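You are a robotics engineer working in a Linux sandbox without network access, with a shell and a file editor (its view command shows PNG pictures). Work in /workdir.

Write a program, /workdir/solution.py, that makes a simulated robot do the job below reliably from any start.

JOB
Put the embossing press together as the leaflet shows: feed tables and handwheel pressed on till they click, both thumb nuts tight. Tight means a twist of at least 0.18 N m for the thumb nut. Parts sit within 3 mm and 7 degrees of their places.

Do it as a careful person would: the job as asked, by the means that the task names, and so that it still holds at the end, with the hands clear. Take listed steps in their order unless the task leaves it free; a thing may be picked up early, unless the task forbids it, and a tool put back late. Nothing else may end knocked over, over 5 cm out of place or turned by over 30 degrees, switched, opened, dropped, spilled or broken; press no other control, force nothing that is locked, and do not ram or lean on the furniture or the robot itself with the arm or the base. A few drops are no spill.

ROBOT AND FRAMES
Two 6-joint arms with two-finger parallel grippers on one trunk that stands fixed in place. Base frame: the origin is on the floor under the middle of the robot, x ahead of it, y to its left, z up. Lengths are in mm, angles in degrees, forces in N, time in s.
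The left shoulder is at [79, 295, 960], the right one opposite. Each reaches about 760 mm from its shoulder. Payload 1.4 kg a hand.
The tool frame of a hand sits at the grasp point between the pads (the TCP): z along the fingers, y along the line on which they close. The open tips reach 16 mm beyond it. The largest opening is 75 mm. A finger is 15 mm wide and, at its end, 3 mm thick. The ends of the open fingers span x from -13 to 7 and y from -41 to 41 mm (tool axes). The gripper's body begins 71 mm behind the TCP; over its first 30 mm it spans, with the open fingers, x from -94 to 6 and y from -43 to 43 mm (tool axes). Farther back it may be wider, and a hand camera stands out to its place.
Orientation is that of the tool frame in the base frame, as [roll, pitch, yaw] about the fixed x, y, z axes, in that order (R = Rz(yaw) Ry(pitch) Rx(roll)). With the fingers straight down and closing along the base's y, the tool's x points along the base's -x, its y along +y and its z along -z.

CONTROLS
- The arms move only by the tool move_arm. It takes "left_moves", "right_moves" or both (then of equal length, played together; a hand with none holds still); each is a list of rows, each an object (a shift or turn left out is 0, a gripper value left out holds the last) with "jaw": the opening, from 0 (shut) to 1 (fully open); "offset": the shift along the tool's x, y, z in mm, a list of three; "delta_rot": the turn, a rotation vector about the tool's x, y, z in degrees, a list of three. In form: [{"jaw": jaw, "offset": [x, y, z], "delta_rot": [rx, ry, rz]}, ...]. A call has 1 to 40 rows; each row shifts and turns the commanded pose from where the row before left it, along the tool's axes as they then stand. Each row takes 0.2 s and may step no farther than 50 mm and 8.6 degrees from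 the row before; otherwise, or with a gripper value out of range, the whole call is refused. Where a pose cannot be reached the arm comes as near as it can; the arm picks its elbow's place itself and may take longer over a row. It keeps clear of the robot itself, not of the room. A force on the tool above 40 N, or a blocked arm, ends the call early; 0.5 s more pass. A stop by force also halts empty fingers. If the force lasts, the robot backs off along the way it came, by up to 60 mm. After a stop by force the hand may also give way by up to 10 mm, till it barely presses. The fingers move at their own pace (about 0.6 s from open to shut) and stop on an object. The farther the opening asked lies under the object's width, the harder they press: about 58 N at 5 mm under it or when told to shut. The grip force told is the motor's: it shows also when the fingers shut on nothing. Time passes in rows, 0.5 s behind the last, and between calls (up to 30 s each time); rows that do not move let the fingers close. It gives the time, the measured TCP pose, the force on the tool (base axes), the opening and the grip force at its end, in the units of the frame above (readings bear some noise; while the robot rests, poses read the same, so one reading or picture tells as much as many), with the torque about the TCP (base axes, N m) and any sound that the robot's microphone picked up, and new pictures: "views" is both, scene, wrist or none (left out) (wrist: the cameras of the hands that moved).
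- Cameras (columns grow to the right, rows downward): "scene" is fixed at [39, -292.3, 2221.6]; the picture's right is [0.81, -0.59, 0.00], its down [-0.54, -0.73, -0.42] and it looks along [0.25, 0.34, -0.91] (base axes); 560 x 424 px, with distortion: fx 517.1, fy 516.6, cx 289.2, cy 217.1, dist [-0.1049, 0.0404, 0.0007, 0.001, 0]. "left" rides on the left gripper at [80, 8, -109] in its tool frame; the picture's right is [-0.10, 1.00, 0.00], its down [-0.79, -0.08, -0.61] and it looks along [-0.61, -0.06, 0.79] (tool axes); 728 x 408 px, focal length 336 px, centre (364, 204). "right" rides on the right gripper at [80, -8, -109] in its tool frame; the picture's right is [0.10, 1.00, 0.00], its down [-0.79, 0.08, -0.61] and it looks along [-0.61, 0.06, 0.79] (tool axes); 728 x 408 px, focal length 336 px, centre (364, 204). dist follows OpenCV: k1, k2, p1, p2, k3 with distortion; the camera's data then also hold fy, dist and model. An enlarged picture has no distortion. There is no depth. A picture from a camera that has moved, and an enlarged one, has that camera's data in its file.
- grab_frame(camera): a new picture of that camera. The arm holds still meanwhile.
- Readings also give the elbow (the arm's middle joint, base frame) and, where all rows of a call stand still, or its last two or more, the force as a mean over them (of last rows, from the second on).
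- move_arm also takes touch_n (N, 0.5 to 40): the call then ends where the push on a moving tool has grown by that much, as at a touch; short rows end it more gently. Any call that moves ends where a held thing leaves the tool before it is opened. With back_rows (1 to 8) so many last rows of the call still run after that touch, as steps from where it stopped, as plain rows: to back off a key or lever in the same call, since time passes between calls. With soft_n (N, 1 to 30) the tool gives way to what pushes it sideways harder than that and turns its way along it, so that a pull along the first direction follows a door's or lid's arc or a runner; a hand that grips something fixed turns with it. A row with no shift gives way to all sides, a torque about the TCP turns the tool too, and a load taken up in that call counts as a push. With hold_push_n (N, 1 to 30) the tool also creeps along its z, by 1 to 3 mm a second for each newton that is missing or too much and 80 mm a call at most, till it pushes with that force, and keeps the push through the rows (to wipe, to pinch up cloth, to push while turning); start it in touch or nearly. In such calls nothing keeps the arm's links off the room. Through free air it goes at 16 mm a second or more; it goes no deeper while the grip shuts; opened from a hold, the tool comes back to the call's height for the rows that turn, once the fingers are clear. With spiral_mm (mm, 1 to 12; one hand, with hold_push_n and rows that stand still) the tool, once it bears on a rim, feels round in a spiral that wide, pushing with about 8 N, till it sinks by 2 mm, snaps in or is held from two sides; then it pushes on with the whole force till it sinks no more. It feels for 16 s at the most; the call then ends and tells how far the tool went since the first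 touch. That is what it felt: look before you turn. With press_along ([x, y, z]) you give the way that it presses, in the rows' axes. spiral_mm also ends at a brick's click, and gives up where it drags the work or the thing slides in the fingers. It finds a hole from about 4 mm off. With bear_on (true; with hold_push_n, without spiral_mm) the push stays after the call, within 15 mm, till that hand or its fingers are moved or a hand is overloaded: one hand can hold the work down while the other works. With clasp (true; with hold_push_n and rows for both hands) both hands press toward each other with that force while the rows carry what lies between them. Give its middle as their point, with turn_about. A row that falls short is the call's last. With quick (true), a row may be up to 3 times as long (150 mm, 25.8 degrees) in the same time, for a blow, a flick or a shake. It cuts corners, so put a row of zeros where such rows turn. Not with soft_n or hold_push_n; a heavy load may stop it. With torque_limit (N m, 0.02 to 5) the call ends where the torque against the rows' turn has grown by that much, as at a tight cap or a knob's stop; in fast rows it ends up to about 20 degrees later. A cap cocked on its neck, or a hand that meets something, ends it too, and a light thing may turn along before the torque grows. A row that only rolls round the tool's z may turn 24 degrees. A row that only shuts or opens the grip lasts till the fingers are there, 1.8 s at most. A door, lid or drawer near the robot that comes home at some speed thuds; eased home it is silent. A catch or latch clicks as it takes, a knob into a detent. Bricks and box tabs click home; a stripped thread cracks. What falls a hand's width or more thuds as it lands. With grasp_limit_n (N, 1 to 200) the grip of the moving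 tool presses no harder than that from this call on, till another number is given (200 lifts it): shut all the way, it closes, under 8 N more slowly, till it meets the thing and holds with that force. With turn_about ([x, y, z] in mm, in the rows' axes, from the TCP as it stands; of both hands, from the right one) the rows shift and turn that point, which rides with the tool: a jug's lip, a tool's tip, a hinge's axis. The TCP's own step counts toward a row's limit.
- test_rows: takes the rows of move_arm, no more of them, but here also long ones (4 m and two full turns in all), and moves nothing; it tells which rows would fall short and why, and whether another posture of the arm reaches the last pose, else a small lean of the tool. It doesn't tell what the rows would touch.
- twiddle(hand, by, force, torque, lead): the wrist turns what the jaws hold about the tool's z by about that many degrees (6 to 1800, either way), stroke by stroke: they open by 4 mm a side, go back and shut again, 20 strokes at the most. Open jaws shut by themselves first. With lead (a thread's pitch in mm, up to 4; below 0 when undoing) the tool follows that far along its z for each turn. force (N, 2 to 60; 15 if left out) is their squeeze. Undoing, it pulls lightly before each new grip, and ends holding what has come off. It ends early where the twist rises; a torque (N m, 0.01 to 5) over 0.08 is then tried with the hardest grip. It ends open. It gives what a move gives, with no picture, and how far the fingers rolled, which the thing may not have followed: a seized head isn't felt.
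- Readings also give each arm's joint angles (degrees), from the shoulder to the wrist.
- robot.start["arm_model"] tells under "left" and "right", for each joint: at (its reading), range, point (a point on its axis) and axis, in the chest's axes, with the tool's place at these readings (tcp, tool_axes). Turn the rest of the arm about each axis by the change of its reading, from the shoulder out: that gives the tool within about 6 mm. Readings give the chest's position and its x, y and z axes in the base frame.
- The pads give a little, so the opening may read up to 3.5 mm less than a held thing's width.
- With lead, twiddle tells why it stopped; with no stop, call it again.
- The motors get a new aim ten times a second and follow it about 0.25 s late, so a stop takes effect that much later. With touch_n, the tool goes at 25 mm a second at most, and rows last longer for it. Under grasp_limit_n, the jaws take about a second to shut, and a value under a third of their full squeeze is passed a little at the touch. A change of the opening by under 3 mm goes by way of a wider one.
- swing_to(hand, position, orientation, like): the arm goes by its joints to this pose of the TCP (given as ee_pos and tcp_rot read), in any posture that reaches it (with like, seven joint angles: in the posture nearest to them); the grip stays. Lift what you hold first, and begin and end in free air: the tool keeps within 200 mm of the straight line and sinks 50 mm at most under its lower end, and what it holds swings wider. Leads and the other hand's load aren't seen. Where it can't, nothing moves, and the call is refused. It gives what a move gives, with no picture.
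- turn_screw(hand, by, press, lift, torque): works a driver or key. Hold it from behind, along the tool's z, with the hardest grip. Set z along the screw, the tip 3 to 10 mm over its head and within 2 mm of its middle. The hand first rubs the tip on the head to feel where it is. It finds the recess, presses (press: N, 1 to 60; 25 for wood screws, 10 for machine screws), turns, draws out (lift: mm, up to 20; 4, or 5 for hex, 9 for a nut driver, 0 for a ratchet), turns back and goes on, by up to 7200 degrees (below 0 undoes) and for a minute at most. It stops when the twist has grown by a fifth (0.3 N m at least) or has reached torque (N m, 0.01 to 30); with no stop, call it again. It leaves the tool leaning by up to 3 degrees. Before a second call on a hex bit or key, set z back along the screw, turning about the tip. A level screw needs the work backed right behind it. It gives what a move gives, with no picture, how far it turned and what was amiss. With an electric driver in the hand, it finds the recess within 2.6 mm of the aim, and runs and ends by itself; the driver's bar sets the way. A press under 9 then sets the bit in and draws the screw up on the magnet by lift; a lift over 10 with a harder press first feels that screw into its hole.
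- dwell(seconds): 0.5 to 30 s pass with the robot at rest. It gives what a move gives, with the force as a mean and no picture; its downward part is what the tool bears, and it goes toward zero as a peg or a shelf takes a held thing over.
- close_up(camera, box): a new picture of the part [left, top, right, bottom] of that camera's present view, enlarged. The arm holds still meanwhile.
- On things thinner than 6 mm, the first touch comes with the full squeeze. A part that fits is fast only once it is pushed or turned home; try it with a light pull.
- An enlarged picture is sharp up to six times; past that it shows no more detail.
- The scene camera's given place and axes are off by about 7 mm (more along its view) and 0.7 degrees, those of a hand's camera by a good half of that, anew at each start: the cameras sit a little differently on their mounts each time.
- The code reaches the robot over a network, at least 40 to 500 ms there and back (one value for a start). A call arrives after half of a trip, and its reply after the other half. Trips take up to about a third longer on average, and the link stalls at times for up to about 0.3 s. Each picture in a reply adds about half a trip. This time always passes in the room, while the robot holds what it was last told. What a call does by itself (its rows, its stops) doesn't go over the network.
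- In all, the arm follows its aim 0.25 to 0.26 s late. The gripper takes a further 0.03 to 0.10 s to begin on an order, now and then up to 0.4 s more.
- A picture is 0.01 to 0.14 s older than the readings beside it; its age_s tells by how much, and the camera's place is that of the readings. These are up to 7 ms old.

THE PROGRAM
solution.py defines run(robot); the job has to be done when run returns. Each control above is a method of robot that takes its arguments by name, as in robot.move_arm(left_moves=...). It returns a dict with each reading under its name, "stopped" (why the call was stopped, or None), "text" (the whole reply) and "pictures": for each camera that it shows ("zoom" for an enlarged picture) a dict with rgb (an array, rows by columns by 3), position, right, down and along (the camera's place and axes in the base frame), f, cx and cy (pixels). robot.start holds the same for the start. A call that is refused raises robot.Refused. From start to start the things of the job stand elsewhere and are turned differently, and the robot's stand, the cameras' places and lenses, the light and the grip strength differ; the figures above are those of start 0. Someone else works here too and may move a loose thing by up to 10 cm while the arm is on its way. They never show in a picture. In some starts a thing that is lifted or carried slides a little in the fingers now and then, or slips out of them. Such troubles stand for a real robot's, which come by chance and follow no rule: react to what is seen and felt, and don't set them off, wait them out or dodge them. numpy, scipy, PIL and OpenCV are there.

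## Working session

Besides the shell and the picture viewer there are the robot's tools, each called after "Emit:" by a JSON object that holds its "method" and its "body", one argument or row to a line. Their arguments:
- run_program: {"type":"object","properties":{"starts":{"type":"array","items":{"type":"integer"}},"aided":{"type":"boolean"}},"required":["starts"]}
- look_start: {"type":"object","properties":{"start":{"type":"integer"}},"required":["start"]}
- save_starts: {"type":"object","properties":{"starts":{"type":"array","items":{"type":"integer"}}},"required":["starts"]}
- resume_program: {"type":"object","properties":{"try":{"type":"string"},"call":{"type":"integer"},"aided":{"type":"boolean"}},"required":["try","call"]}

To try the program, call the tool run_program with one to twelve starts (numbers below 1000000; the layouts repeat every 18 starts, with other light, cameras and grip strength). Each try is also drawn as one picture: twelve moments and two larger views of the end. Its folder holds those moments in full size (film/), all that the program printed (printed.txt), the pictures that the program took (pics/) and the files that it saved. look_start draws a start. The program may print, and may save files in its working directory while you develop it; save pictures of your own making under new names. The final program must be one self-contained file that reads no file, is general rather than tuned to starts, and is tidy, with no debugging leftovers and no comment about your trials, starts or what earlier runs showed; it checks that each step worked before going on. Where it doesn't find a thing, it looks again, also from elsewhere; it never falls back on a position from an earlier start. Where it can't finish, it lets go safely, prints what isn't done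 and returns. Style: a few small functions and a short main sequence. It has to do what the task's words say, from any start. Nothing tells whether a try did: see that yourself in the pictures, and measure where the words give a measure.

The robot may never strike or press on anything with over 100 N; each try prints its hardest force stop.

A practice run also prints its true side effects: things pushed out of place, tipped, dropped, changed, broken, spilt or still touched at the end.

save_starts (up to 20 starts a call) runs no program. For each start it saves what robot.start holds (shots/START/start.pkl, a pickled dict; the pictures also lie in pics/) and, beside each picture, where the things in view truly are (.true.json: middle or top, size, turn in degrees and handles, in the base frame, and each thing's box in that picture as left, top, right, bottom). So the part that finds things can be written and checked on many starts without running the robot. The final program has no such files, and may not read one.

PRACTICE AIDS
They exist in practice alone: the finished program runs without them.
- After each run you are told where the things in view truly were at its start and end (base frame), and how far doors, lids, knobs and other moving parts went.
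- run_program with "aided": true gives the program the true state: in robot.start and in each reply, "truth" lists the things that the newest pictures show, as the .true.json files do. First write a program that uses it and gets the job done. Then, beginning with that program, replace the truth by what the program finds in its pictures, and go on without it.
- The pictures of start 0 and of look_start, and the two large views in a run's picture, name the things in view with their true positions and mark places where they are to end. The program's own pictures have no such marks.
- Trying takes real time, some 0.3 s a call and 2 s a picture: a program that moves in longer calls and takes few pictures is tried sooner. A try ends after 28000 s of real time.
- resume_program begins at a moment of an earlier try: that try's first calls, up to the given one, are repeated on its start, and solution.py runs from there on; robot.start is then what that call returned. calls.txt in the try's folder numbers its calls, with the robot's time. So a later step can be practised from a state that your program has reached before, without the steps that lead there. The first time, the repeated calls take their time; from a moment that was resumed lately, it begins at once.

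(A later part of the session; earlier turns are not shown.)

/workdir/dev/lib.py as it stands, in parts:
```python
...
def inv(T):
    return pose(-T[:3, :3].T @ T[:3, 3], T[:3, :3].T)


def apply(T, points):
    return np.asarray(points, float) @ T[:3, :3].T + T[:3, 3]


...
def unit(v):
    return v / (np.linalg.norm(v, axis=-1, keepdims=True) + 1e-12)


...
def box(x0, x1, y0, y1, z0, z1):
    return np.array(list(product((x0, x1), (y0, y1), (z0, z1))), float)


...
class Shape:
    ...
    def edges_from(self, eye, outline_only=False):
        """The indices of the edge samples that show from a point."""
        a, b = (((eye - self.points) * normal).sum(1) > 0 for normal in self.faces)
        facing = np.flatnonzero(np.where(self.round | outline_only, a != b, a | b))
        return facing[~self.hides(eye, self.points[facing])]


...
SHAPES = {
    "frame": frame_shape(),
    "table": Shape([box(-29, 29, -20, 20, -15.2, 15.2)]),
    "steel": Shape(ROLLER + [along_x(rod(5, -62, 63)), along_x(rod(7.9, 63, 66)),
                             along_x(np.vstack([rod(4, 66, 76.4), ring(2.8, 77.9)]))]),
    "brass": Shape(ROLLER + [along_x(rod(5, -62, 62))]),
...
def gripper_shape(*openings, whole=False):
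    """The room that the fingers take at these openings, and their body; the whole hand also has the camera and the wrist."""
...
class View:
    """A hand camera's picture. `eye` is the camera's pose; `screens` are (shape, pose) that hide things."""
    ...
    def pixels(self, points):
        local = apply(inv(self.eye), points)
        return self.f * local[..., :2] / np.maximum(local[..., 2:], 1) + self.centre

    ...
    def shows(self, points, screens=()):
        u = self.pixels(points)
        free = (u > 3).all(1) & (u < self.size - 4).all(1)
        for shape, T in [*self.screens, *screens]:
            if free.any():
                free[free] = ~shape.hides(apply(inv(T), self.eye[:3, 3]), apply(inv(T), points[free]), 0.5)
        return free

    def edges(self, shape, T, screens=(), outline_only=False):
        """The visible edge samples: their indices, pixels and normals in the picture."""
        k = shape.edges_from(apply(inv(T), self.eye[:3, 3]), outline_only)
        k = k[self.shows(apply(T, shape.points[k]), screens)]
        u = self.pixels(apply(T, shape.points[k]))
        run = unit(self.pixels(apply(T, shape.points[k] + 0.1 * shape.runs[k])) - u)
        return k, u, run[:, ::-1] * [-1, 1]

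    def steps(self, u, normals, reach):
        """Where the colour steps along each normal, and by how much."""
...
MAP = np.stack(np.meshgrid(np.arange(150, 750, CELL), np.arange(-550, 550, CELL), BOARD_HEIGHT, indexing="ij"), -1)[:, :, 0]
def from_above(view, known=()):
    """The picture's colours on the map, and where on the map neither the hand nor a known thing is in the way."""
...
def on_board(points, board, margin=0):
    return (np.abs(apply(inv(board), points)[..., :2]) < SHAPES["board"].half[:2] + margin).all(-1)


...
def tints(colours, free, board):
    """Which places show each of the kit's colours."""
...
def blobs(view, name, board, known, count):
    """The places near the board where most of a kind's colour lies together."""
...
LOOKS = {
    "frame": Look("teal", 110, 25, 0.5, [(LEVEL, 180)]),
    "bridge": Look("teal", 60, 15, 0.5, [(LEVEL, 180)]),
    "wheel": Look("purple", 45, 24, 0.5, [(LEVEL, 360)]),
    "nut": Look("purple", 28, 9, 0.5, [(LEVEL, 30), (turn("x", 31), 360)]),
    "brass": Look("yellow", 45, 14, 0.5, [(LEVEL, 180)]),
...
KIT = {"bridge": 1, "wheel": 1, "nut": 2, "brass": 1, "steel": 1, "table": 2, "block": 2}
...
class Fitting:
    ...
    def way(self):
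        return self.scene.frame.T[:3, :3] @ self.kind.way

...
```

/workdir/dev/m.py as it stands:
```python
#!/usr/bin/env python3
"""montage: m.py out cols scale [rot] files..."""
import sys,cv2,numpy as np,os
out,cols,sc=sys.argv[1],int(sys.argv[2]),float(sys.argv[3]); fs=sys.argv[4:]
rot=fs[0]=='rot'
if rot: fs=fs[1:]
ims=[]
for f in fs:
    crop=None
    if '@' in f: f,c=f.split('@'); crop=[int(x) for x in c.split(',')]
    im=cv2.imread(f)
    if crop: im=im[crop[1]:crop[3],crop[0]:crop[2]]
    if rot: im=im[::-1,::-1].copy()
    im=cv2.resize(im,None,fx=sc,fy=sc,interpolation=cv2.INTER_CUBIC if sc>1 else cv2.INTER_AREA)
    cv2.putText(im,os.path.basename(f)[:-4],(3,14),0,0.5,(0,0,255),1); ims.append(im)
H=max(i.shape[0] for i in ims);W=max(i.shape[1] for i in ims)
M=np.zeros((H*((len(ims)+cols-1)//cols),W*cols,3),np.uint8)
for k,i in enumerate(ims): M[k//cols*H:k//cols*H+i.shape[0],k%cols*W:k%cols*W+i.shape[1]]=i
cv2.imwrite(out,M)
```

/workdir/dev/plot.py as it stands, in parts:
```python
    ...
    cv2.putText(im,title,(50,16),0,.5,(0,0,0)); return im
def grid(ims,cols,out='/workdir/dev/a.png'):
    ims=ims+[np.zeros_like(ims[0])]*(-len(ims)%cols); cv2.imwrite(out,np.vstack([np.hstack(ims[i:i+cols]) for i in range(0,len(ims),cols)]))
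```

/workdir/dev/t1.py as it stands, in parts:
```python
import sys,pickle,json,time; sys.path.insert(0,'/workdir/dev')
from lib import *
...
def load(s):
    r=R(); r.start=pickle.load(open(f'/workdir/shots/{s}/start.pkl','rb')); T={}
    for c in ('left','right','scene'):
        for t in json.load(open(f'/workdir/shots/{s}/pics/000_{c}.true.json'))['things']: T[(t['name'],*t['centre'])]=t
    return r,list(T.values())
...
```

View /workdir/runs/015_start7/film.png

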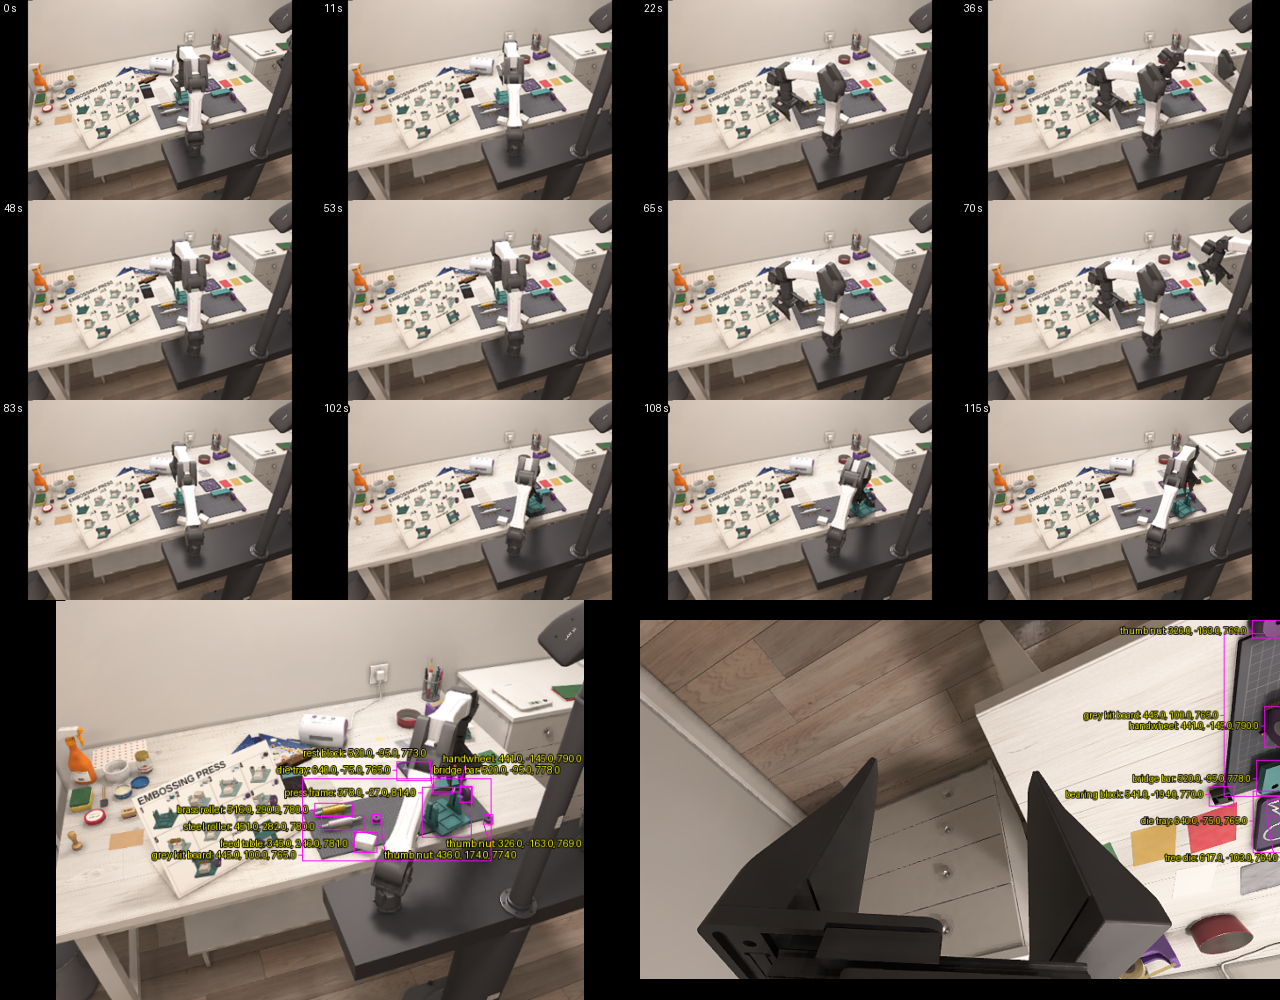

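```bash
cd /workdir && cat > dev/t6.py <<'E'
"""offline: saved views"""
import sys,pickle,glob,time,re; sys.path.insert(0,'/workdir/dev')
from lib import *
np.set_printoptions(precision=2,suppress=True,linewidth=190)
def view_of(f):
    d=pickle.load(open(f,'rb')); d['rgb']=cv2.imdecode(d['png'],1)
    return View(d,d['eye'],[(gripper_shape(round(d['width'])),d['tool'])]),d
def known(d):
    K=[(SHAPES['frame'],d['frame'])] if d['frame'] is not None else []
    return K+[(SHAPES[k],T) for k,T,g in d['loose'] if g is None]+[(SHAPES[k],d['frame']@s) for k,s in d['seated']]
def err(d,kind,T):
    c=apply(T,SHAPES[kind].corners); c=(c.min(0)+c.max(0))/2
    return min([c-t['centre'] for t in d['truth'].get(kind,[])] or [np.full(3,99.)],key=np.linalg.norm)
def dots(v,items,tag=''):
    im=v.rgb[:,:,::-1].copy()
    for i,(shape,T) in enumerate(items):
        for u in v.edges(shape,T)[1]: cv2.circle(im,(int(u[0]*8),int(u[1]*8)),5,[(0,0,255),(0,255,0),(0,255,255)][i%3],-1,cv2.LINE_AA,3)
    im=im[::-1,::-1].copy(); cv2.putText(im,tag,(3,22),0,0.8,(0,0,255),2); return im
def sheet(ims,cols,sc,out='/workdir/dev/a.png'):
    ims=[cv2.resize(i,(int(728*sc),int(408*sc)),interpolation=cv2.INTER_AREA) for i in ims]; ims+=[ims[0]*0]*(-len(ims)%cols)
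    cv2.imwrite(out,np.vstack([np.hstack(ims[i:i+cols]) for i in range(0,len(ims),cols)]))
E
cat > dev/t7.py <<'E'
from t6 import *
rows=[]
for f in sorted(glob.glob('/workdir/runs/015_*/o*.pkl')):
    if 'wide' in f:
        v,d=view_of(f)
        if d['board'] is None: continue
        col,free=from_above(v); m=free&on_board(MAP,d['board'],-8)
        ref=np.median(col[m],axis=0) if m.any() else None
    elif '_r_' in f:
        v,d=view_of(f); kind=f.split('_')[-1][:-4]; T=d['items'][0]; sh=SHAPES[kind]
        if d['score']<0.36: continue
        m=np.zeros(v.rgb.shape[:2],np.uint8)
        for c in sh.solids: cv2.fillConvexPoly(m,cv2.convexHull(v.pixels(apply(T,c)).clip(-9999,9999).astype(np.int32)),1)
        for s,U in v.screens:
            for c in s.solids: cv2.fillConvexPoly(m,cv2.convexHull(v.pixels(apply(U,c)).clip(-9999,9999).astype(np.int32)),0)
        px=v.image[cv2.erode(m,np.ones((5,5)))>0]-ref
        if not len(px): continue
        k,u,n=v.edges(sh,T,outline_only=True); at,st=v.steps(u,n,3); sup=(st**2/(st**2+.12**2)*np.exp(-.5*(at/1.2)**2)).max(1)
        b=np.round(np.arctan2(n[:,1],n[:,0])/np.pi*4).astype(int)%4; low=min(sup[b==i].mean() for i in range(4) if (b==i).mean()>.12)
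        whole=len(sh.edges_from(apply(inv(T),v.eye[:3,3]))); e=err(d,kind,T); way=T[:3,3]-v.eye[:3,3]
        rows.append((kind,bool(abs(e[:2]).max()<32),d['score'],f.split('start')[1].replace('/o',':')[:5],sup.mean(),low,len(v.edges(sh,T)[0])/whole,np.percentile(px.mean(1),[15,50,85]),np.median(px[:,0]-px[:,1]),np.median(px[:,2]-px[:,1]),np.hypot(*way[:2]),-way[2],e,apply(T,sh.corners)[:,2].min()-766))
pickle.dump(rows,open('/tmp/rows.pkl','wb'))
for kind in sys.argv[1:]:
  for r in sorted(rows,key=lambda r:(r[0],r[1],-r[2])):
    if r[0]==kind and (r[1] or r[2]>.41) and r[6]>.6: print(r[0],'+' if r[1] else '-',r[3],'s%.2f o%.2f low%.2f vis%.2f'%(r[2],r[4],r[5],r[6]),'L',r[7],'rg%.2f bg%.2f'%r[8:10],'d%.0f h%.0f'%r[10:12],r[12].round() if r[1] else '','z%.0f'%r[13])
E
python3 dev/t7.py block table steel
```

```text
block - 3:030 s0.56 o0.55 low0.45 vis0.85 L [-0.6  -0.38  0.47] rg0.02 bg-0.00 d237 h303  z8
block - 0:030 s0.52 o0.52 low0.04 vis0.62 L [0.12 0.17 0.61] rg0.16 bg-0.13 d315 h351  z-4
block - 5:030 s0.47 o0.46 low0.02 vis0.75 L [-0.16 -0.08 -0.04] rg0.16 bg-0.15 d224 h359  z-14
block - 6:027 s0.47 o0.39 low0.16 vis1.00 L [-0.29  0.13  0.62] rg0.08 bg-0.01 d392 h288  z4
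block - 1:025 s0.43 o0.37 low0.12 vis1.00 L [-0.44  0.07  0.66] rg0.09 bg0.09 d410 h341  z4
block - 4:024 s0.42 o0.38 low0.10 vis1.00 L [-0.65 -0.62  0.33] rg0.13 bg-0.00 d447 h309  z3
block - 9:030 s0.42 o0.41 low0.17 vis1.00 L [-0.54  0.02  0.64] rg0.04 bg-0.02 d486 h319  z-3
block - 0:029 s0.42 o0.35 low0.11 vis1.00 L [-0.68 -0.49 -0.16] rg0.05 bg-0.02 d162 h355  z-10
block + 2:028 s0.72 o0.76 low0.66 vis1.00 L [-0.73 -0.17 -0.04] rg0.03 bg-0.03 d190 h326 [ 12.   4. -10.] z-16
block + 8:023 s0.69 o0.70 low0.66 vis1.00 L [-0.81 -0.51 -0.34] rg0.04 bg-0.03 d254 h368 [-22.  -0. -12.] z-19
block + 9:027 s0.69 o0.74 low0.65 vis1.00 L [-1.17 -0.99 -0.4 ] rg0.03 bg-0.01 d380 h329 [ 12. -10. -13.] z-14
block + 4:031 s0.69 o0.71 low0.62 vis1.00 L [-0.67 -0.37 -0.27] rg0.04 bg-0.03 d157 h365 [  4.  -9. -13.] z-20
block + 6:026 s0.68 o0.66 low0.42 vis0.99 L [-0.66 -0.48 -0.33] rg0.08 bg-0.03 d227 h308 [ 3. -2. -7.] z-13
block + 3:027 s0.68 o0.57 low0.61 vis1.00 L [-0.82 -0.65 -0.43] rg0.05 bg-0.03 d565 h320 [-2. 13.  0.] z-7
block + 8:020 s0.65 o0.62 low0.61 vis0.65 L [-1.   -0.69 -0.61] rg0.04 bg-0.03 d371 h361 [-25.   6.  -7.] z-13
block + 7:025 s0.63 o0.44 low0.27 vis1.00 L [-0.97 -0.77 -0.13] rg-0.00 bg-0.03 d541 h356 [-4. 12. -3.] z-9
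block + 2:024 s0.62 o0.61 low0.55 vis0.84 L [-0.96 -0.79 -0.41] rg0.04 bg-0.01 d473 h321 [ 8.  0. -7.] z-8
block + 0:037 s0.59 o0.60 low0.30 vis0.94 L [-1.08 -0.85 -0.09] rg0.04 bg-0.02 d376 h318 [-16.   7.  -2.] z-3
block + 7:027 s0.59 o0.61 low0.57 vis1.00 L [-1.18 -0.49 -0.03] rg0.03 bg-0.03 d219 h357 [-6.  3. -9.] z-10
block + 5:028 s0.57 o0.48 low0.48 vis0.97 L [-0.92 -0.59 -0.42] rg0.06 bg-0.04 d382 h353 [20. 20.  0.] z-7
block + 8:028 s0.51 o0.51 low0.35 vis1.00 L [-0.67 -0.37 -0.26] rg0.03 bg-0.03 d72 h358 [-16.   3.  -4.] z-11
block + 1:024 s0.46 o0.44 low0.34 vis1.00 L [-1.06 -0.42 -0.02] rg0.03 bg-0.03 d93 h344 [-15.  -4.   4.] z1
table - 0:039 s0.59 o0.56 low0.00 vis1.00 L [0.6  0.68 0.71] rg0.08 bg-0.06 d274 h321  z-10
table - 0:035 s0.49 o0.55 low0.51 vis1.00 L [-0.03  0.04  0.1 ] rg0.14 bg0.18 d405 h305  z3
table - 6:022 s0.44 o0.50 low0.02 vis1.00 L [0.05 0.28 0.33] rg0.74 bg0.03 d514 h292  z-4
table - 0:024 s0.43 o0.50 low0.02 vis1.00 L [0.05 0.26 0.39] rg0.74 bg0.02 d506 h337  z4
table - 5:024 s0.43 o0.59 low0.19 vis0.71 L [-0.23  0.07  0.47] rg0.14 bg0.19 d510 h358  z-20
table - 0:034 s0.42 o0.44 low0.01 vis1.00 L [0.26 0.67 0.71] rg0.06 bg-0.06 d208 h310  z-2
table + 4:021 s0.89 o0.89 low0.87 vis1.00 L [0.02 0.69 0.7 ] rg0.01 bg-0.05 d138 h310 [ 2.  0. -2.] z-3
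table + 9:026 s0.88 o0.90 low0.87 vis1.00 L [0.04 0.71 0.73] rg-0.00 bg-0.04 d175 h312 [ 8.  2. -1.] z-2
table + 2:020 s0.87 o0.87 low0.85 vis1.00 L [0.24 0.73 0.74] rg0.04 bg-0.05 d177 h313 [-7.  9. -4.] z-4
table + 6:020 s0.85 o0.90 low0.78 vis0.95 L [0.49 0.62 0.71] rg0.09 bg-0.06 d62 h291 [-0.  3. -2.] z-2
table + 1:019 s0.83 o0.87 low0.90 vis1.00 L [0.04 0.73 0.76] rg0.04 bg-0.05 d131 h346 [-12.  -2.  -4.] z-5
table + 7:019 s0.82 o0.85 low0.84 vis1.00 L [0.48 0.58 0.59] rg-0.01 bg-0.05 d90 h344 [-12.   6.  -1.] z-2
table + 5:022 s0.82 o0.79 low0.79 vis0.97 L [0.28 0.79 0.79] rg0.06 bg-0.06 d123 h343 [-4. 14. -2.] z-2
table + 5:026 s0.81 o0.82 low0.82 vis1.00 L [0.71 0.77 0.79] rg0.06 bg-0.06 d96 h347 [ 4. 12. -5.] z-10
table + 3:025 s0.81 o0.84 low0.52 vis1.00 L [-0.16  0.68  0.68] rg0.01 bg-0.02 d161 h311 [ 6.  3. -3.] z-3
table + 3:026 s0.80 o0.84 low0.78 vis1.00 L [-0.06  0.63  0.63] rg0.05 bg-0.06 d258 h314 [ 5.  2. -5.] z-6
table + 0:021 s0.79 o0.85 low0.67 vis1.00 L [0.24 0.83 0.83] rg0.10 bg-0.04 d177 h348 [-18.   8.  -6.] z-7
table + 4:022 s0.78 o0.77 low0.77 vis1.00 L [0.09 0.65 0.66] rg0.05 bg-0.06 d255 h315 [ 2. -1. -5.] z-11
table + 8:018 s0.74 o0.73 low0.68 vis0.92 L [0.11 0.55 0.56] rg0.05 bg-0.07 d130 h341 [-16.   7.   2.] z0
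table + 9:025 s0.74 o0.76 low0.64 vis1.00 L [-0.18  0.5   0.58] rg0.05 bg-0.06 d329 h315 [ 9. -1. -5.] z-5
table + 1:020 s0.73 o0.69 low0.76 vis1.00 L [0.67 0.72 0.74] rg0.04 bg-0.06 d95 h345 [-9.  1. -3.] z-4
table + 8:019 s0.69 o0.64 low0.51 vis0.86 L [0.14 0.7  0.72] rg0.05 bg-0.06 d156 h347 [-20.   6.  -2.] z-5
table + 6:035 s0.68 o0.66 low0.54 vis1.00 L [0.2  0.59 0.61] rg0.06 bg-0.07 d165 h314 [ 4.  2. -5.] z-10
table + 7:022 s0.61 o0.55 low0.39 vis0.99 L [0.12 0.58 0.59] rg-0.01 bg-0.04 d161 h345 [-9.  5. -2.] z-4
table + 2:021 s0.53 o0.52 low0.42 vis1.00 L [0.29 0.46 0.78] rg0.05 bg-0.06 d307 h315 [-9. 13. -4.] z-12
steel - 3:047 s0.56 o0.42 low0.17 vis1.00 L [-0.26 -0.19 -0.01] rg0.06 bg0.00 d262 h338  z-20
steel - 3:081 s0.55 o0.32 low0.20 vis1.00 L [-0.56 -0.03  0.04] rg0.05 bg-0.00 d511 h328  z-25
steel - 9:045 s0.54 o0.50 low0.27 vis1.00 L [-0.05  0.02  0.15] rg0.06 bg0.00 d275 h339  z-24
steel - 9:057 s0.45 o0.55 low0.66 vis0.67 L [-0.09  0.08  0.11] rg0.11 bg-0.13 d447 h325  z-9
steel - 7:015 s0.43 o0.39 low0.35 vis1.00 L [-0.2  -0.14  0.59] rg0.01 bg-0.00 d113 h332  z8
steel - 3:040 s0.43 o0.31 low0.25 vis1.00 L [-0.01  0.6   0.67] rg0.02 bg-0.05 d453 h328  z-8
steel - 3:038 s0.42 o0.51 low0.65 vis0.65 L [-0.14 -0.11 -0.08] rg0.13 bg-0.14 d339 h315  z8
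steel + 4:020 s0.73 o0.75 low0.67 vis1.00 L [-0.35  0.18  0.7 ] rg0.04 bg-0.04 d244 h311 [ 1.  0. -1.] z-1
steel + 2:019 s0.71 o0.72 low0.66 vis0.98 L [-0.36  0.23  0.74] rg0.04 bg-0.03 d247 h313 [-6. 10. -3.] z-3
steel + 6:019 s0.70 o0.69 low0.70 vis0.98 L [-0.27  0.28  0.74] rg0.08 bg-0.04 d168 h291 [-2.  5. -1.] z-1
steel + 5:021 s0.69 o0.70 low0.68 vis1.00 L [-0.2   0.4   0.81] rg0.05 bg-0.04 d193 h343 [-2. 19. -0.] z-0
steel + 3:067 s0.69 o0.69 low0.67 vis1.00 L [-0.11  0.35  0.68] rg0.02 bg-0.03 d206 h326 [ 6.  3. -2.] z-3
steel + 9:068 s0.68 o0.71 low0.65 vis1.00 L [-0.15  0.4   0.67] rg0.03 bg-0.03 d203 h328 [ 7.  1. -1.] z-2
steel + 9:060 s0.65 o0.62 low0.46 vis0.70 L [-0.32  0.33  0.72] rg0.03 bg-0.04 d311 h319 [10.  1. -1.] z-2
steel + 7:018 s0.65 o0.65 low0.65 vis1.00 L [-0.23  0.38  0.59] rg0.02 bg-0.03 d192 h343 [-14.   8.   1.] z1
steel + 1:018 s0.61 o0.62 low0.60 vis1.00 L [-0.19  0.4   0.76] rg0.03 bg-0.04 d192 h344 [-11.  -3.  -1.] z-1
steel + 8:017 s0.59 o0.58 low0.57 vis1.00 L [-0.3   0.33  0.74] rg0.04 bg-0.04 d186 h344 [-20.   4.   0.] z0
steel + 0:020 s0.57 o0.57 low0.58 vis1.00 L [-0.01  0.6   0.83] rg0.08 bg-0.04 d187 h345 [-19.   9.  -2.] z-2
```

```bash
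cd /workdir && python3 dev/t7.py nut wheel bridge brass | cut -c1-150 | awk '{k=$1 $2; n[k]++; if ($2=="-" || n[k]>0) print}' | awk '{print $1,$2,$3,$4,$6,$7,$(NF-8),$(NF-7),$(NF-6),$(NF-5),$(NF-1),$NF}' | column -c 200 | head -50; python3 dev/m.py dev/a.png 3 0.85 runs/015_start9/o009*.jpg runs/015_start9/o012*.jpg runs/015_start9/o011*.jpg runs/015_start0/o004*.jpg runs/015_start0/o005*.jpg runs/015_start6/o007*.jpg
```

```text
bash: column: command not found
```

View /workdir/dev/a.png

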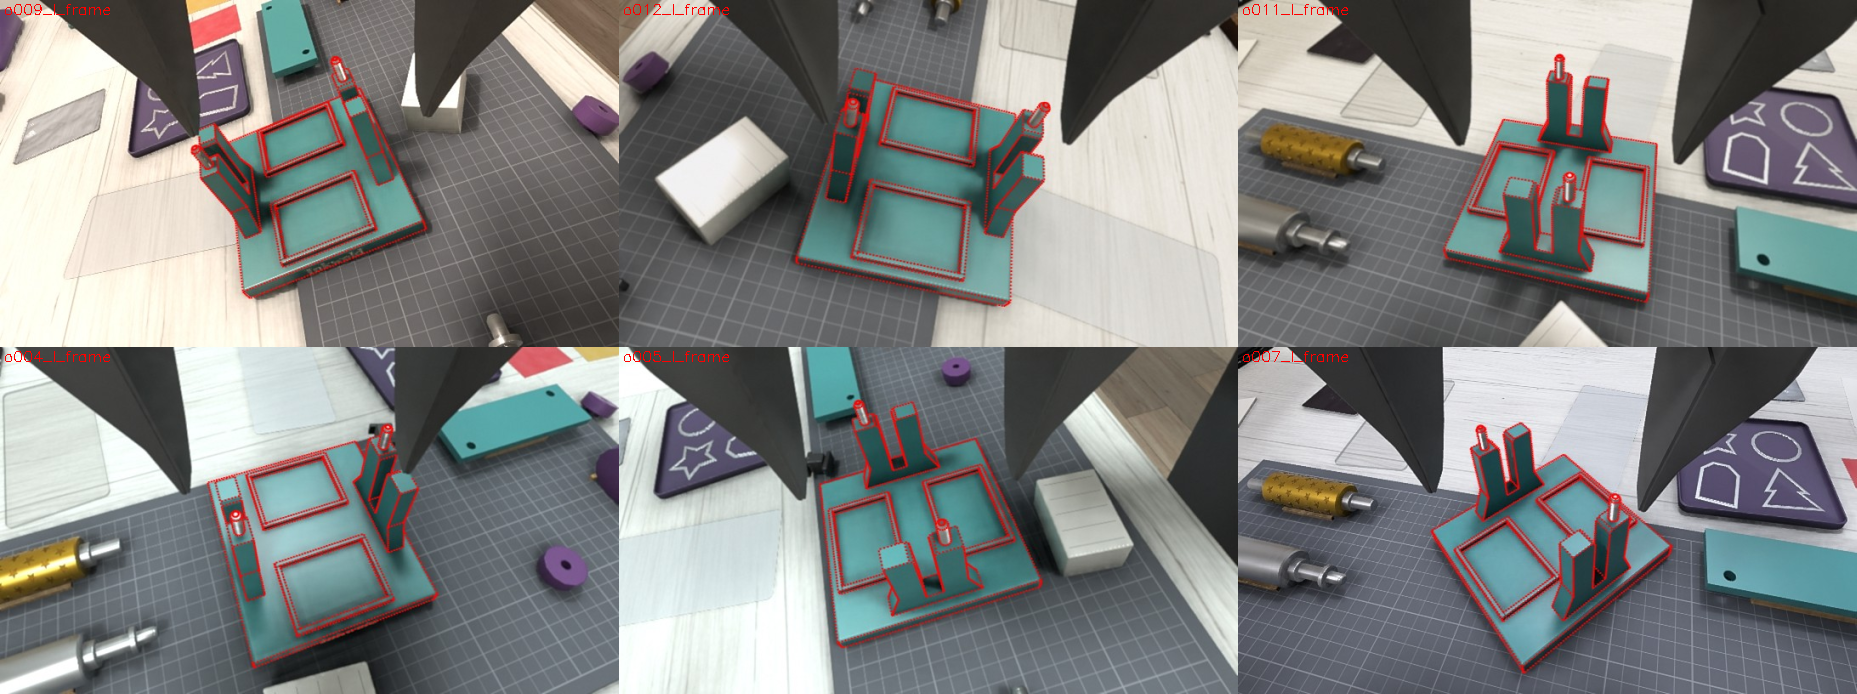

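```bash
cd /workdir && cat > dev/t8.py <<'E'
from t6 import *
R=[]
for f in sorted(glob.glob('/workdir/runs/015_*/o*_frame.pkl')):
    v,d=view_of(f); T=d['items'][0]; tf=d['truth']['frame'][0]
    if d.get('score',1)<.6: continue
    right=np.cos(np.arctan2(T[1,0],T[0,0])-np.radians(tf['yaw']))>0
    for side in (-1,1):
        xs=np.arange(-55,55,.7); face=apply(T,[(x,66*side,z) for x in xs for z in (5,6,7,8)]); mid=np.repeat(abs(xs)<24,4); end=np.repeat(abs(xs)>33,4)
        facing=unit(v.eye[:3,3]-face.mean(0))@T[:3,1]*side; ok=v.shows(face)
        if facing>.1 and ok.mean()>.8:
            red=cv2.remap(v.image[...,0],v.pixels(face).astype(np.float32)[None],None,1)[0]
            R.append((side*(1 if right else -1),round(facing,2),round(float(np.percentile(red[ok&mid],80)-np.percentile(red[ok&end],80)),2)))
for s in (-1,1): print(s,[tuple(map(float,r[1:])) for r in sorted(R) if r[0]==s])
E
python3 dev/t8.py; python3 dev/t7.py nut wheel bridge brass | awk '{n[$1 $2]++} $2=="-" || n[$1 $2]%3==0' | cut -c1-140
```

```text
-1 [(0.12, -0.36), (0.16, 0.04), (0.18, -0.09), (0.19, -0.13), (0.21, 0.11), (0.23, 0.12), (0.25, 0.23), (0.28, 0.2), (0.28, 0.43), (0.3, 0.22), (0.3, 0.25), (0.32, 0.29), (0.32, 0.42), (0.33, -0.25), (0.33, 0.57), (0.37, 0.61), (0.42, 0.57), (0.46, 0.02), (0.46, 0.49), (0.48, -0.13), (0.53, 0.56), (0.59, 0.78)]
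1 [(0.14, -0.15), (0.19, -0.05), (0.21, -0.06), (0.25, -0.58), (0.25, -0.54), (0.29, -0.07), (0.32, -0.01), (0.36, -0.11), (0.4, -0.57), (0.41, -0.05), (0.41, -0.03), (0.41, -0.01), (0.49, -0.06), (0.6, -0.05)]
nut - 0:013 s0.65 o0.42 low0.11 vis1.00 L [-0.15 -0.02  0.11] rg0.31 bg0.29 d502 h347  z-2
nut - 6:042 s0.62 o0.54 low0.20 vis1.00 L [0.45 0.56 0.58] rg0.10 bg-0.05 d580 h319  z4
nut - 2:014 s0.51 o0.30 low0.03 vis1.00 L [0.12 0.15 0.17] rg0.72 bg0.02 d615 h308  z3
nut - 3:018 s0.51 o0.30 low0.02 vis1.00 L [0.21 0.23 0.26] rg0.72 bg0.02 d603 h307  z5
nut - 6:040 s0.46 o0.39 low0.20 vis1.00 L [-0.61 -0.44 -0.39] rg0.37 bg0.32 d552 h332  z-9
nut - 6:013 s0.42 o0.38 low0.16 vis0.82 L [-0.33 -0.03  0.05] rg0.05 bg0.02 d468 h298  z-6
nut + 4:029 s0.84 o0.85 low0.77 vis1.00 L [-0.38  0.07  0.08] rg0.28 bg0.28 d237 h352 [ 1. -4. -0.] z-7
nut + 1:033 s0.82 o0.84 low0.78 vis1.00 L [-0.45  0.07  0.11] rg0.27 bg0.27 d183 h331 [-12.   1.  -3.] z-9
nut + 7:029 s0.73 o0.73 low0.59 vis1.00 L [-0.09  0.14  0.18] rg0.24 bg0.24 d122 h326 [-1.  2. -6.] z-12
nut + 9:017 s0.72 o0.75 low0.67 vis1.00 L [-0.23 -0.1  -0.1 ] rg0.36 bg0.37 d224 h318 [6. 2. 1.] z-7
nut + 1:012 s0.67 o0.62 low0.52 vis1.00 L [-0.73  0.01  0.04] rg0.22 bg0.21 d188 h355 [-12.  -3.  -8.] z-8
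wheel - 6:031 s0.66 o0.66 low0.60 vis1.00 L [-0.48 -0.1   0.26] rg0.17 bg0.15 d162 h298  z2
wheel + 3:016 s0.76 o0.81 low0.69 vis1.00 L [-0.56 -0.47 -0.13] rg0.30 bg0.32 d496 h302 [ 2.  4. -3.] z-2
wheel + 5:012 s0.73 o0.82 low0.70 vis1.00 L [-0.26 -0.15  0.17] rg0.35 bg0.35 d456 h336 [22. 21. -4.] z-3
wheel + 4:011 s0.72 o0.78 low0.70 vis1.00 L [-0.63 -0.55 -0.22] rg0.29 bg0.30 d501 h300 [ 1.  2. -1.] z-1
bridge + 4:010 s0.92 o0.91 low0.90 vis1.00 L [-0.52  0.11  0.12] rg-0.45 bg-0.03 d508 h313 [ 4. -3. -4.] z-2
bridge + 0:010 s0.89 o0.86 low0.78 vis1.00 L [-0.05  0.41  0.42] rg-0.45 bg-0.03 d447 h357 [-18.   7. -14.] z-13
bridge + 6:010 s0.76 o0.86 low0.82 vis1.00 L [0.24 0.25 0.25] rg-0.43 bg-0.03 d447 h300 [ 10.  -5. -10.] z-10
brass + 9:019 s0.73 o0.72 low0.70 vis0.97 L [-0.59 -0.1   0.56] rg0.24 bg-0.69 d308 h310 [4. 1. 1.] z0
brass + 1:014 s0.67 o0.67 low0.65 vis1.00 L [-0.41  0.05  0.6 ] rg0.23 bg-0.72 d257 h344 [-10.  -5.  -1.] z-2
brass + 5:016 s0.61 o0.60 low0.61 vis0.92 L [-0.47  0.04  0.59] rg0.26 bg-0.73 d257 h341 [-3. 23.  1.] z0
```

```bash
cd /workdir && sed -i 's/            red=cv2.remap.*/            red,green,_=cv2.remap(v.image,v.pixels(face).astype(np.float32)[None],None,1)[0].T; let=(green-red<0.55*np.median((green-red)[ok\&end]))/; s/round(float(np.percentile(red\[ok&mid\],80)-np.percentile(red\[ok&end\],80)),2)/round(float(let[ok\&mid].mean()),2)/' dev/t8.py && python3 dev/t8.py
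cat > dev/t9.py <<'E'
"""blob ranks of true parts in wide views"""
from t6 import *
import collections
R=collections.defaultdict(list)
for f in sorted(glob.glob(f'/workdir/runs/{sys.argv[1]}_*/o*_wide.pkl')):
    v,d=view_of(f)
    if d['frame'] is None or d['board'] is None: continue
    if not d['loose']: R['n'].append(0)
    if len(d['loose'])>0 and len(sys.argv)<3: continue
    K=[(SHAPES['frame'],d['frame'])]; off=d['frame'][:3,3]-d['truth']['frame'][0]['centre']; off[2]=0
    for kind in KIT:
        B=list(blobs(v,kind,d['board'],K,8))
        for t in d['truth'].get(kind,[]):
            c=np.array(t['centre'])+off
            if not v.shows(c+box(-1,1,-1,1,0,0)*SHAPES[kind].radius*.5,K).all(): continue
            k=[i for i,b in enumerate(B) if np.linalg.norm((b-c)[:2])<LOOKS[kind].size/2+14]
            R[kind].append(f"{k[0]}" if k else f"-({f.split('start')[1].replace('/o',':')[:5]})")
            if k and kind not in('table',): pass
for k in R: print(k,' '.join(map(str,R[k])))
E
python3 dev/t9.py 015
```

```text
-1 [(0.12, 0.15), (0.16, 0.0), (0.18, 0.15), (0.19, 0.23), (0.21, 0.36), (0.23, 0.5), (0.25, 0.37), (0.28, 0.3), (0.28, 0.47), (0.3, 0.34), (0.3, 0.66), (0.32, 0.56), (0.32, 0.69), (0.33, 0.42), (0.33, 0.63), (0.37, 0.63), (0.42, 0.68), (0.46, 0.61), (0.46, 0.69), (0.48, 0.68), (0.53, 0.62), (0.59, 0.68)]
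1 [(0.14, 0.0), (0.19, 0.0), (0.21, 0.0), (0.25, 0.0), (0.25, 0.0), (0.29, 0.0), (0.32, 0.0), (0.36, 0.0), (0.4, 0.0), (0.41, 0.0), (0.41, 0.0), (0.41, 0.0), (0.49, 0.0), (0.6, 0.0)]
n 0 0 0 0 0 0 0 0 0 0 0 0 0 0 0 0 0 0 0 0
wheel -(0:006) 0 -(1:006) 0 0 0 0 0 0 0 0 0 0 0 -(8:006) 0 0 0
nut -(0:006) -(0:006) 0 -(0:009) -(1:006) -(1:006) 2 0 1 0 5 3 -(3:011) 0 1 2 -(5:007) 1 1 0 1 2 2 0 2 -(8:006) -(8:006) 0 2 1 0 1
brass -(0:006) 1 -(1:006) 1 0 0 1 1 1 0 1 0 0 1 0
steel -(0:006) 4 -(1:006) 2 -(2:006) 3 -(3:011) -(3:014) -(4:006) 2 -(5:007) 4 -(6:006) 2 4 2 -(8:006) 4 -(9:010) 3
table -(0:006) -(0:006) 0 -(1:006) -(1:006) 1 0 -(2:006) 5 0 1 2 0 0 1 -(4:006) 0 0 1 3 1 0 5 1 0 0 0 1 3 0 -(8:006) 7 0 1 1 0 1 0
block -(0:006) -(0:006) -(1:006) -(1:006) -(1:009) -(2:006) 2 -(3:011) -(3:011) 0 3 -(4:006) -(4:009) -(5:007) -(5:007) 6 7 4 1 4 0 4 1 -(8:006) -(8:006) 4 3 -(9:010) 0
bridge 0 0 0 0 0 0 0 0 0 3 0
```

```bash
cd /workdir && cat > dev/t10.py <<'E'
from t6 import *
ims=[]
for a in sys.argv[1:]:
    s,k=a.split(':'); v,d=view_of(glob.glob(f'/workdir/runs/015_start{s}/o{k}_wide.pkl')[0]); K=[(SHAPES['frame'],d['frame'])]
    col,free=from_above(v,K); t=tints(col,free,d['board'])
    im=(np.exp(col)-25).clip(0,255).astype(np.uint8)[:,:,::-1]*free[...,None]; m=im//2
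    m[t['black']]=(0,0,255); m[t['pale']]=(0,255,0); m[~on_board(MAP,d['board'],130)]//=3
    o=np.hstack([im[::-1,::-1],m[::-1,::-1]]); ims.append(o)
cv2.imwrite('/workdir/dev/a.png',np.vstack([np.hstack(ims[i:i+2]) for i in range(0,len(ims),2)]))
E
python3 dev/t10.py 3:014 3:011 1:009 4:009 5:007 5:010 9:010 0:009
```

```text
(no output)
```

View /workdir/dev/a.png

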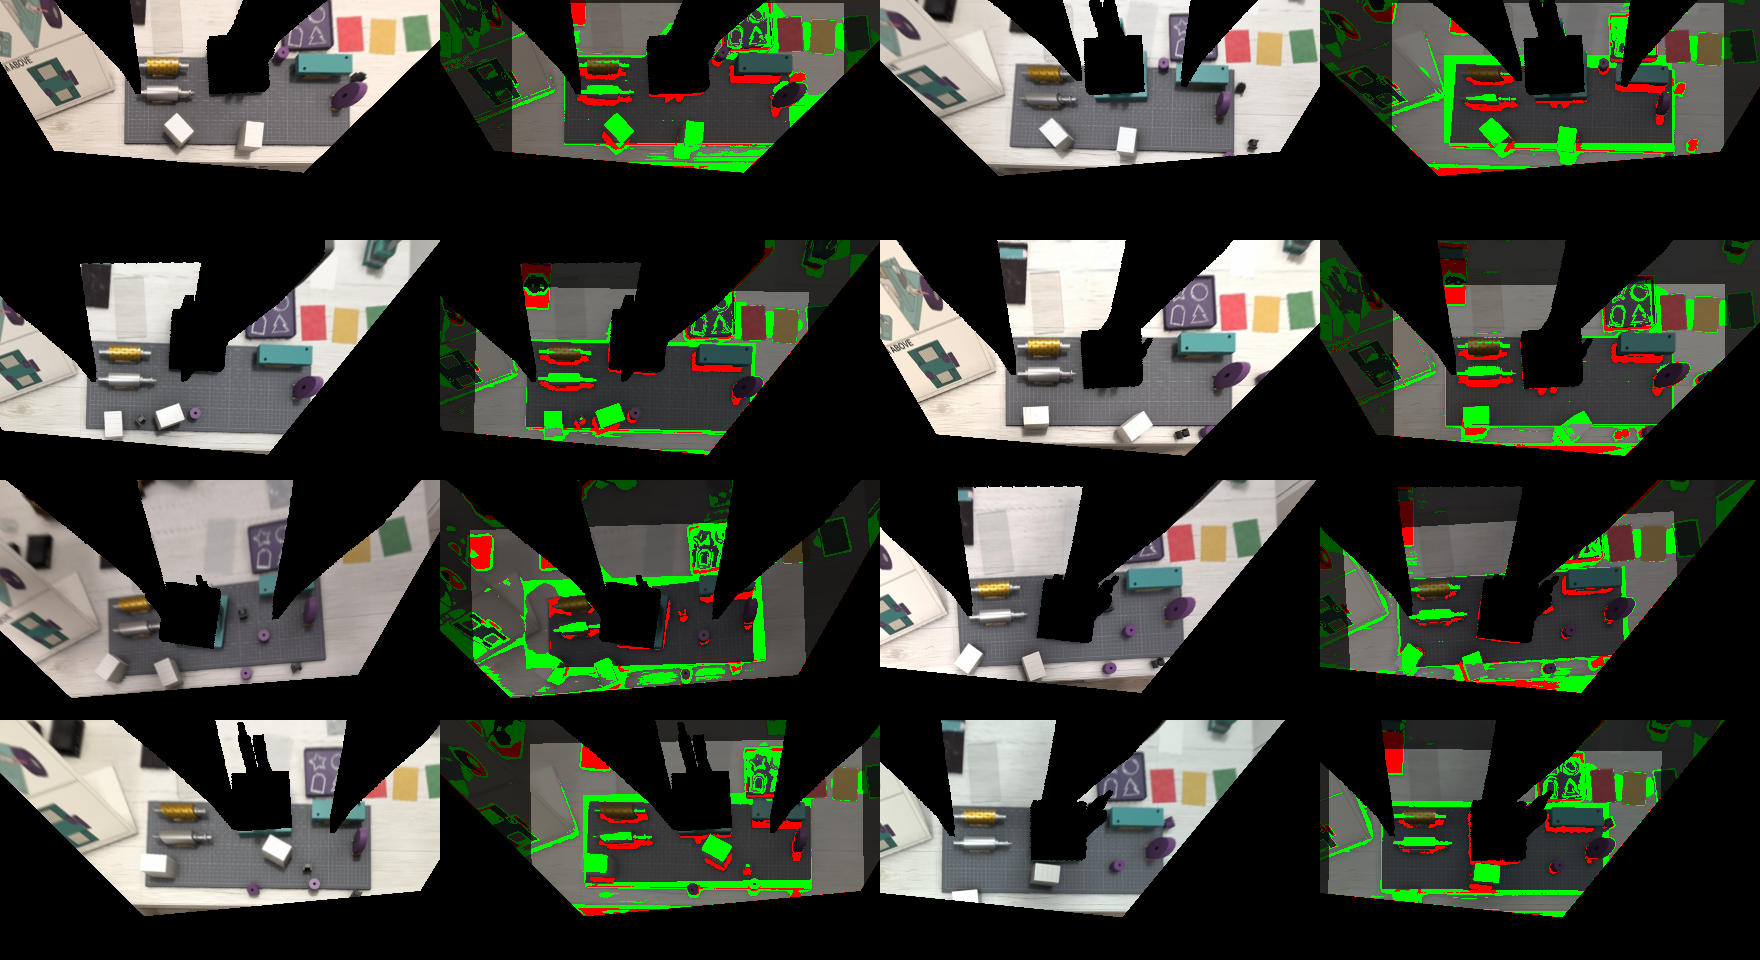

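```bash
cd /workdir && for s in 0 1 3 7 9; do d=runs/015_start$s; echo $s $(stat -c %y $d/o001*.jpg | cut -c12-19) $(stat -c %y $d/log.txt | cut -c12-19) $(stat -c %y $d/film.png | cut -c12-19) $(ls $d/o*.jpg | wc -l) $(tail -1 $d/calls.txt); done; for k in 009 010 020 027 028 030 031; do stat -c '%y %n' runs/015_start7/o$k*.jpg | cut -c12-19,36-; done; nproc
```

```text
0 23:28:18 23:30:20 00:00:00 39 65 76.9 s close_up
1 23:29:21 23:32:24 00:00:00 35 87 161.2 s close_up
3 23:29:20 23:34:19 00:00:00 84 157 236.5 s close_up
7 23:28:45 23:31:26 00:00:00 31 72 115.2 s close_up
9 23:28:20 23:33:06 00:00:00 70 135 207.4 s close_up
23:29:35 runs/015_start7/o009_wide.jpg
23:29:37 runs/015_start7/o010_r_bridge.jpg
23:30:01 runs/015_start7/o020_r_table.jpg
23:30:23 runs/015_start7/o027_r_block.jpg
23:30:33 runs/015_start7/o028_wide.jpg
23:30:50 runs/015_start7/o030_l_frame.jpg
23:31:26 runs/015_start7/o031_l_frame.jpg
2
```

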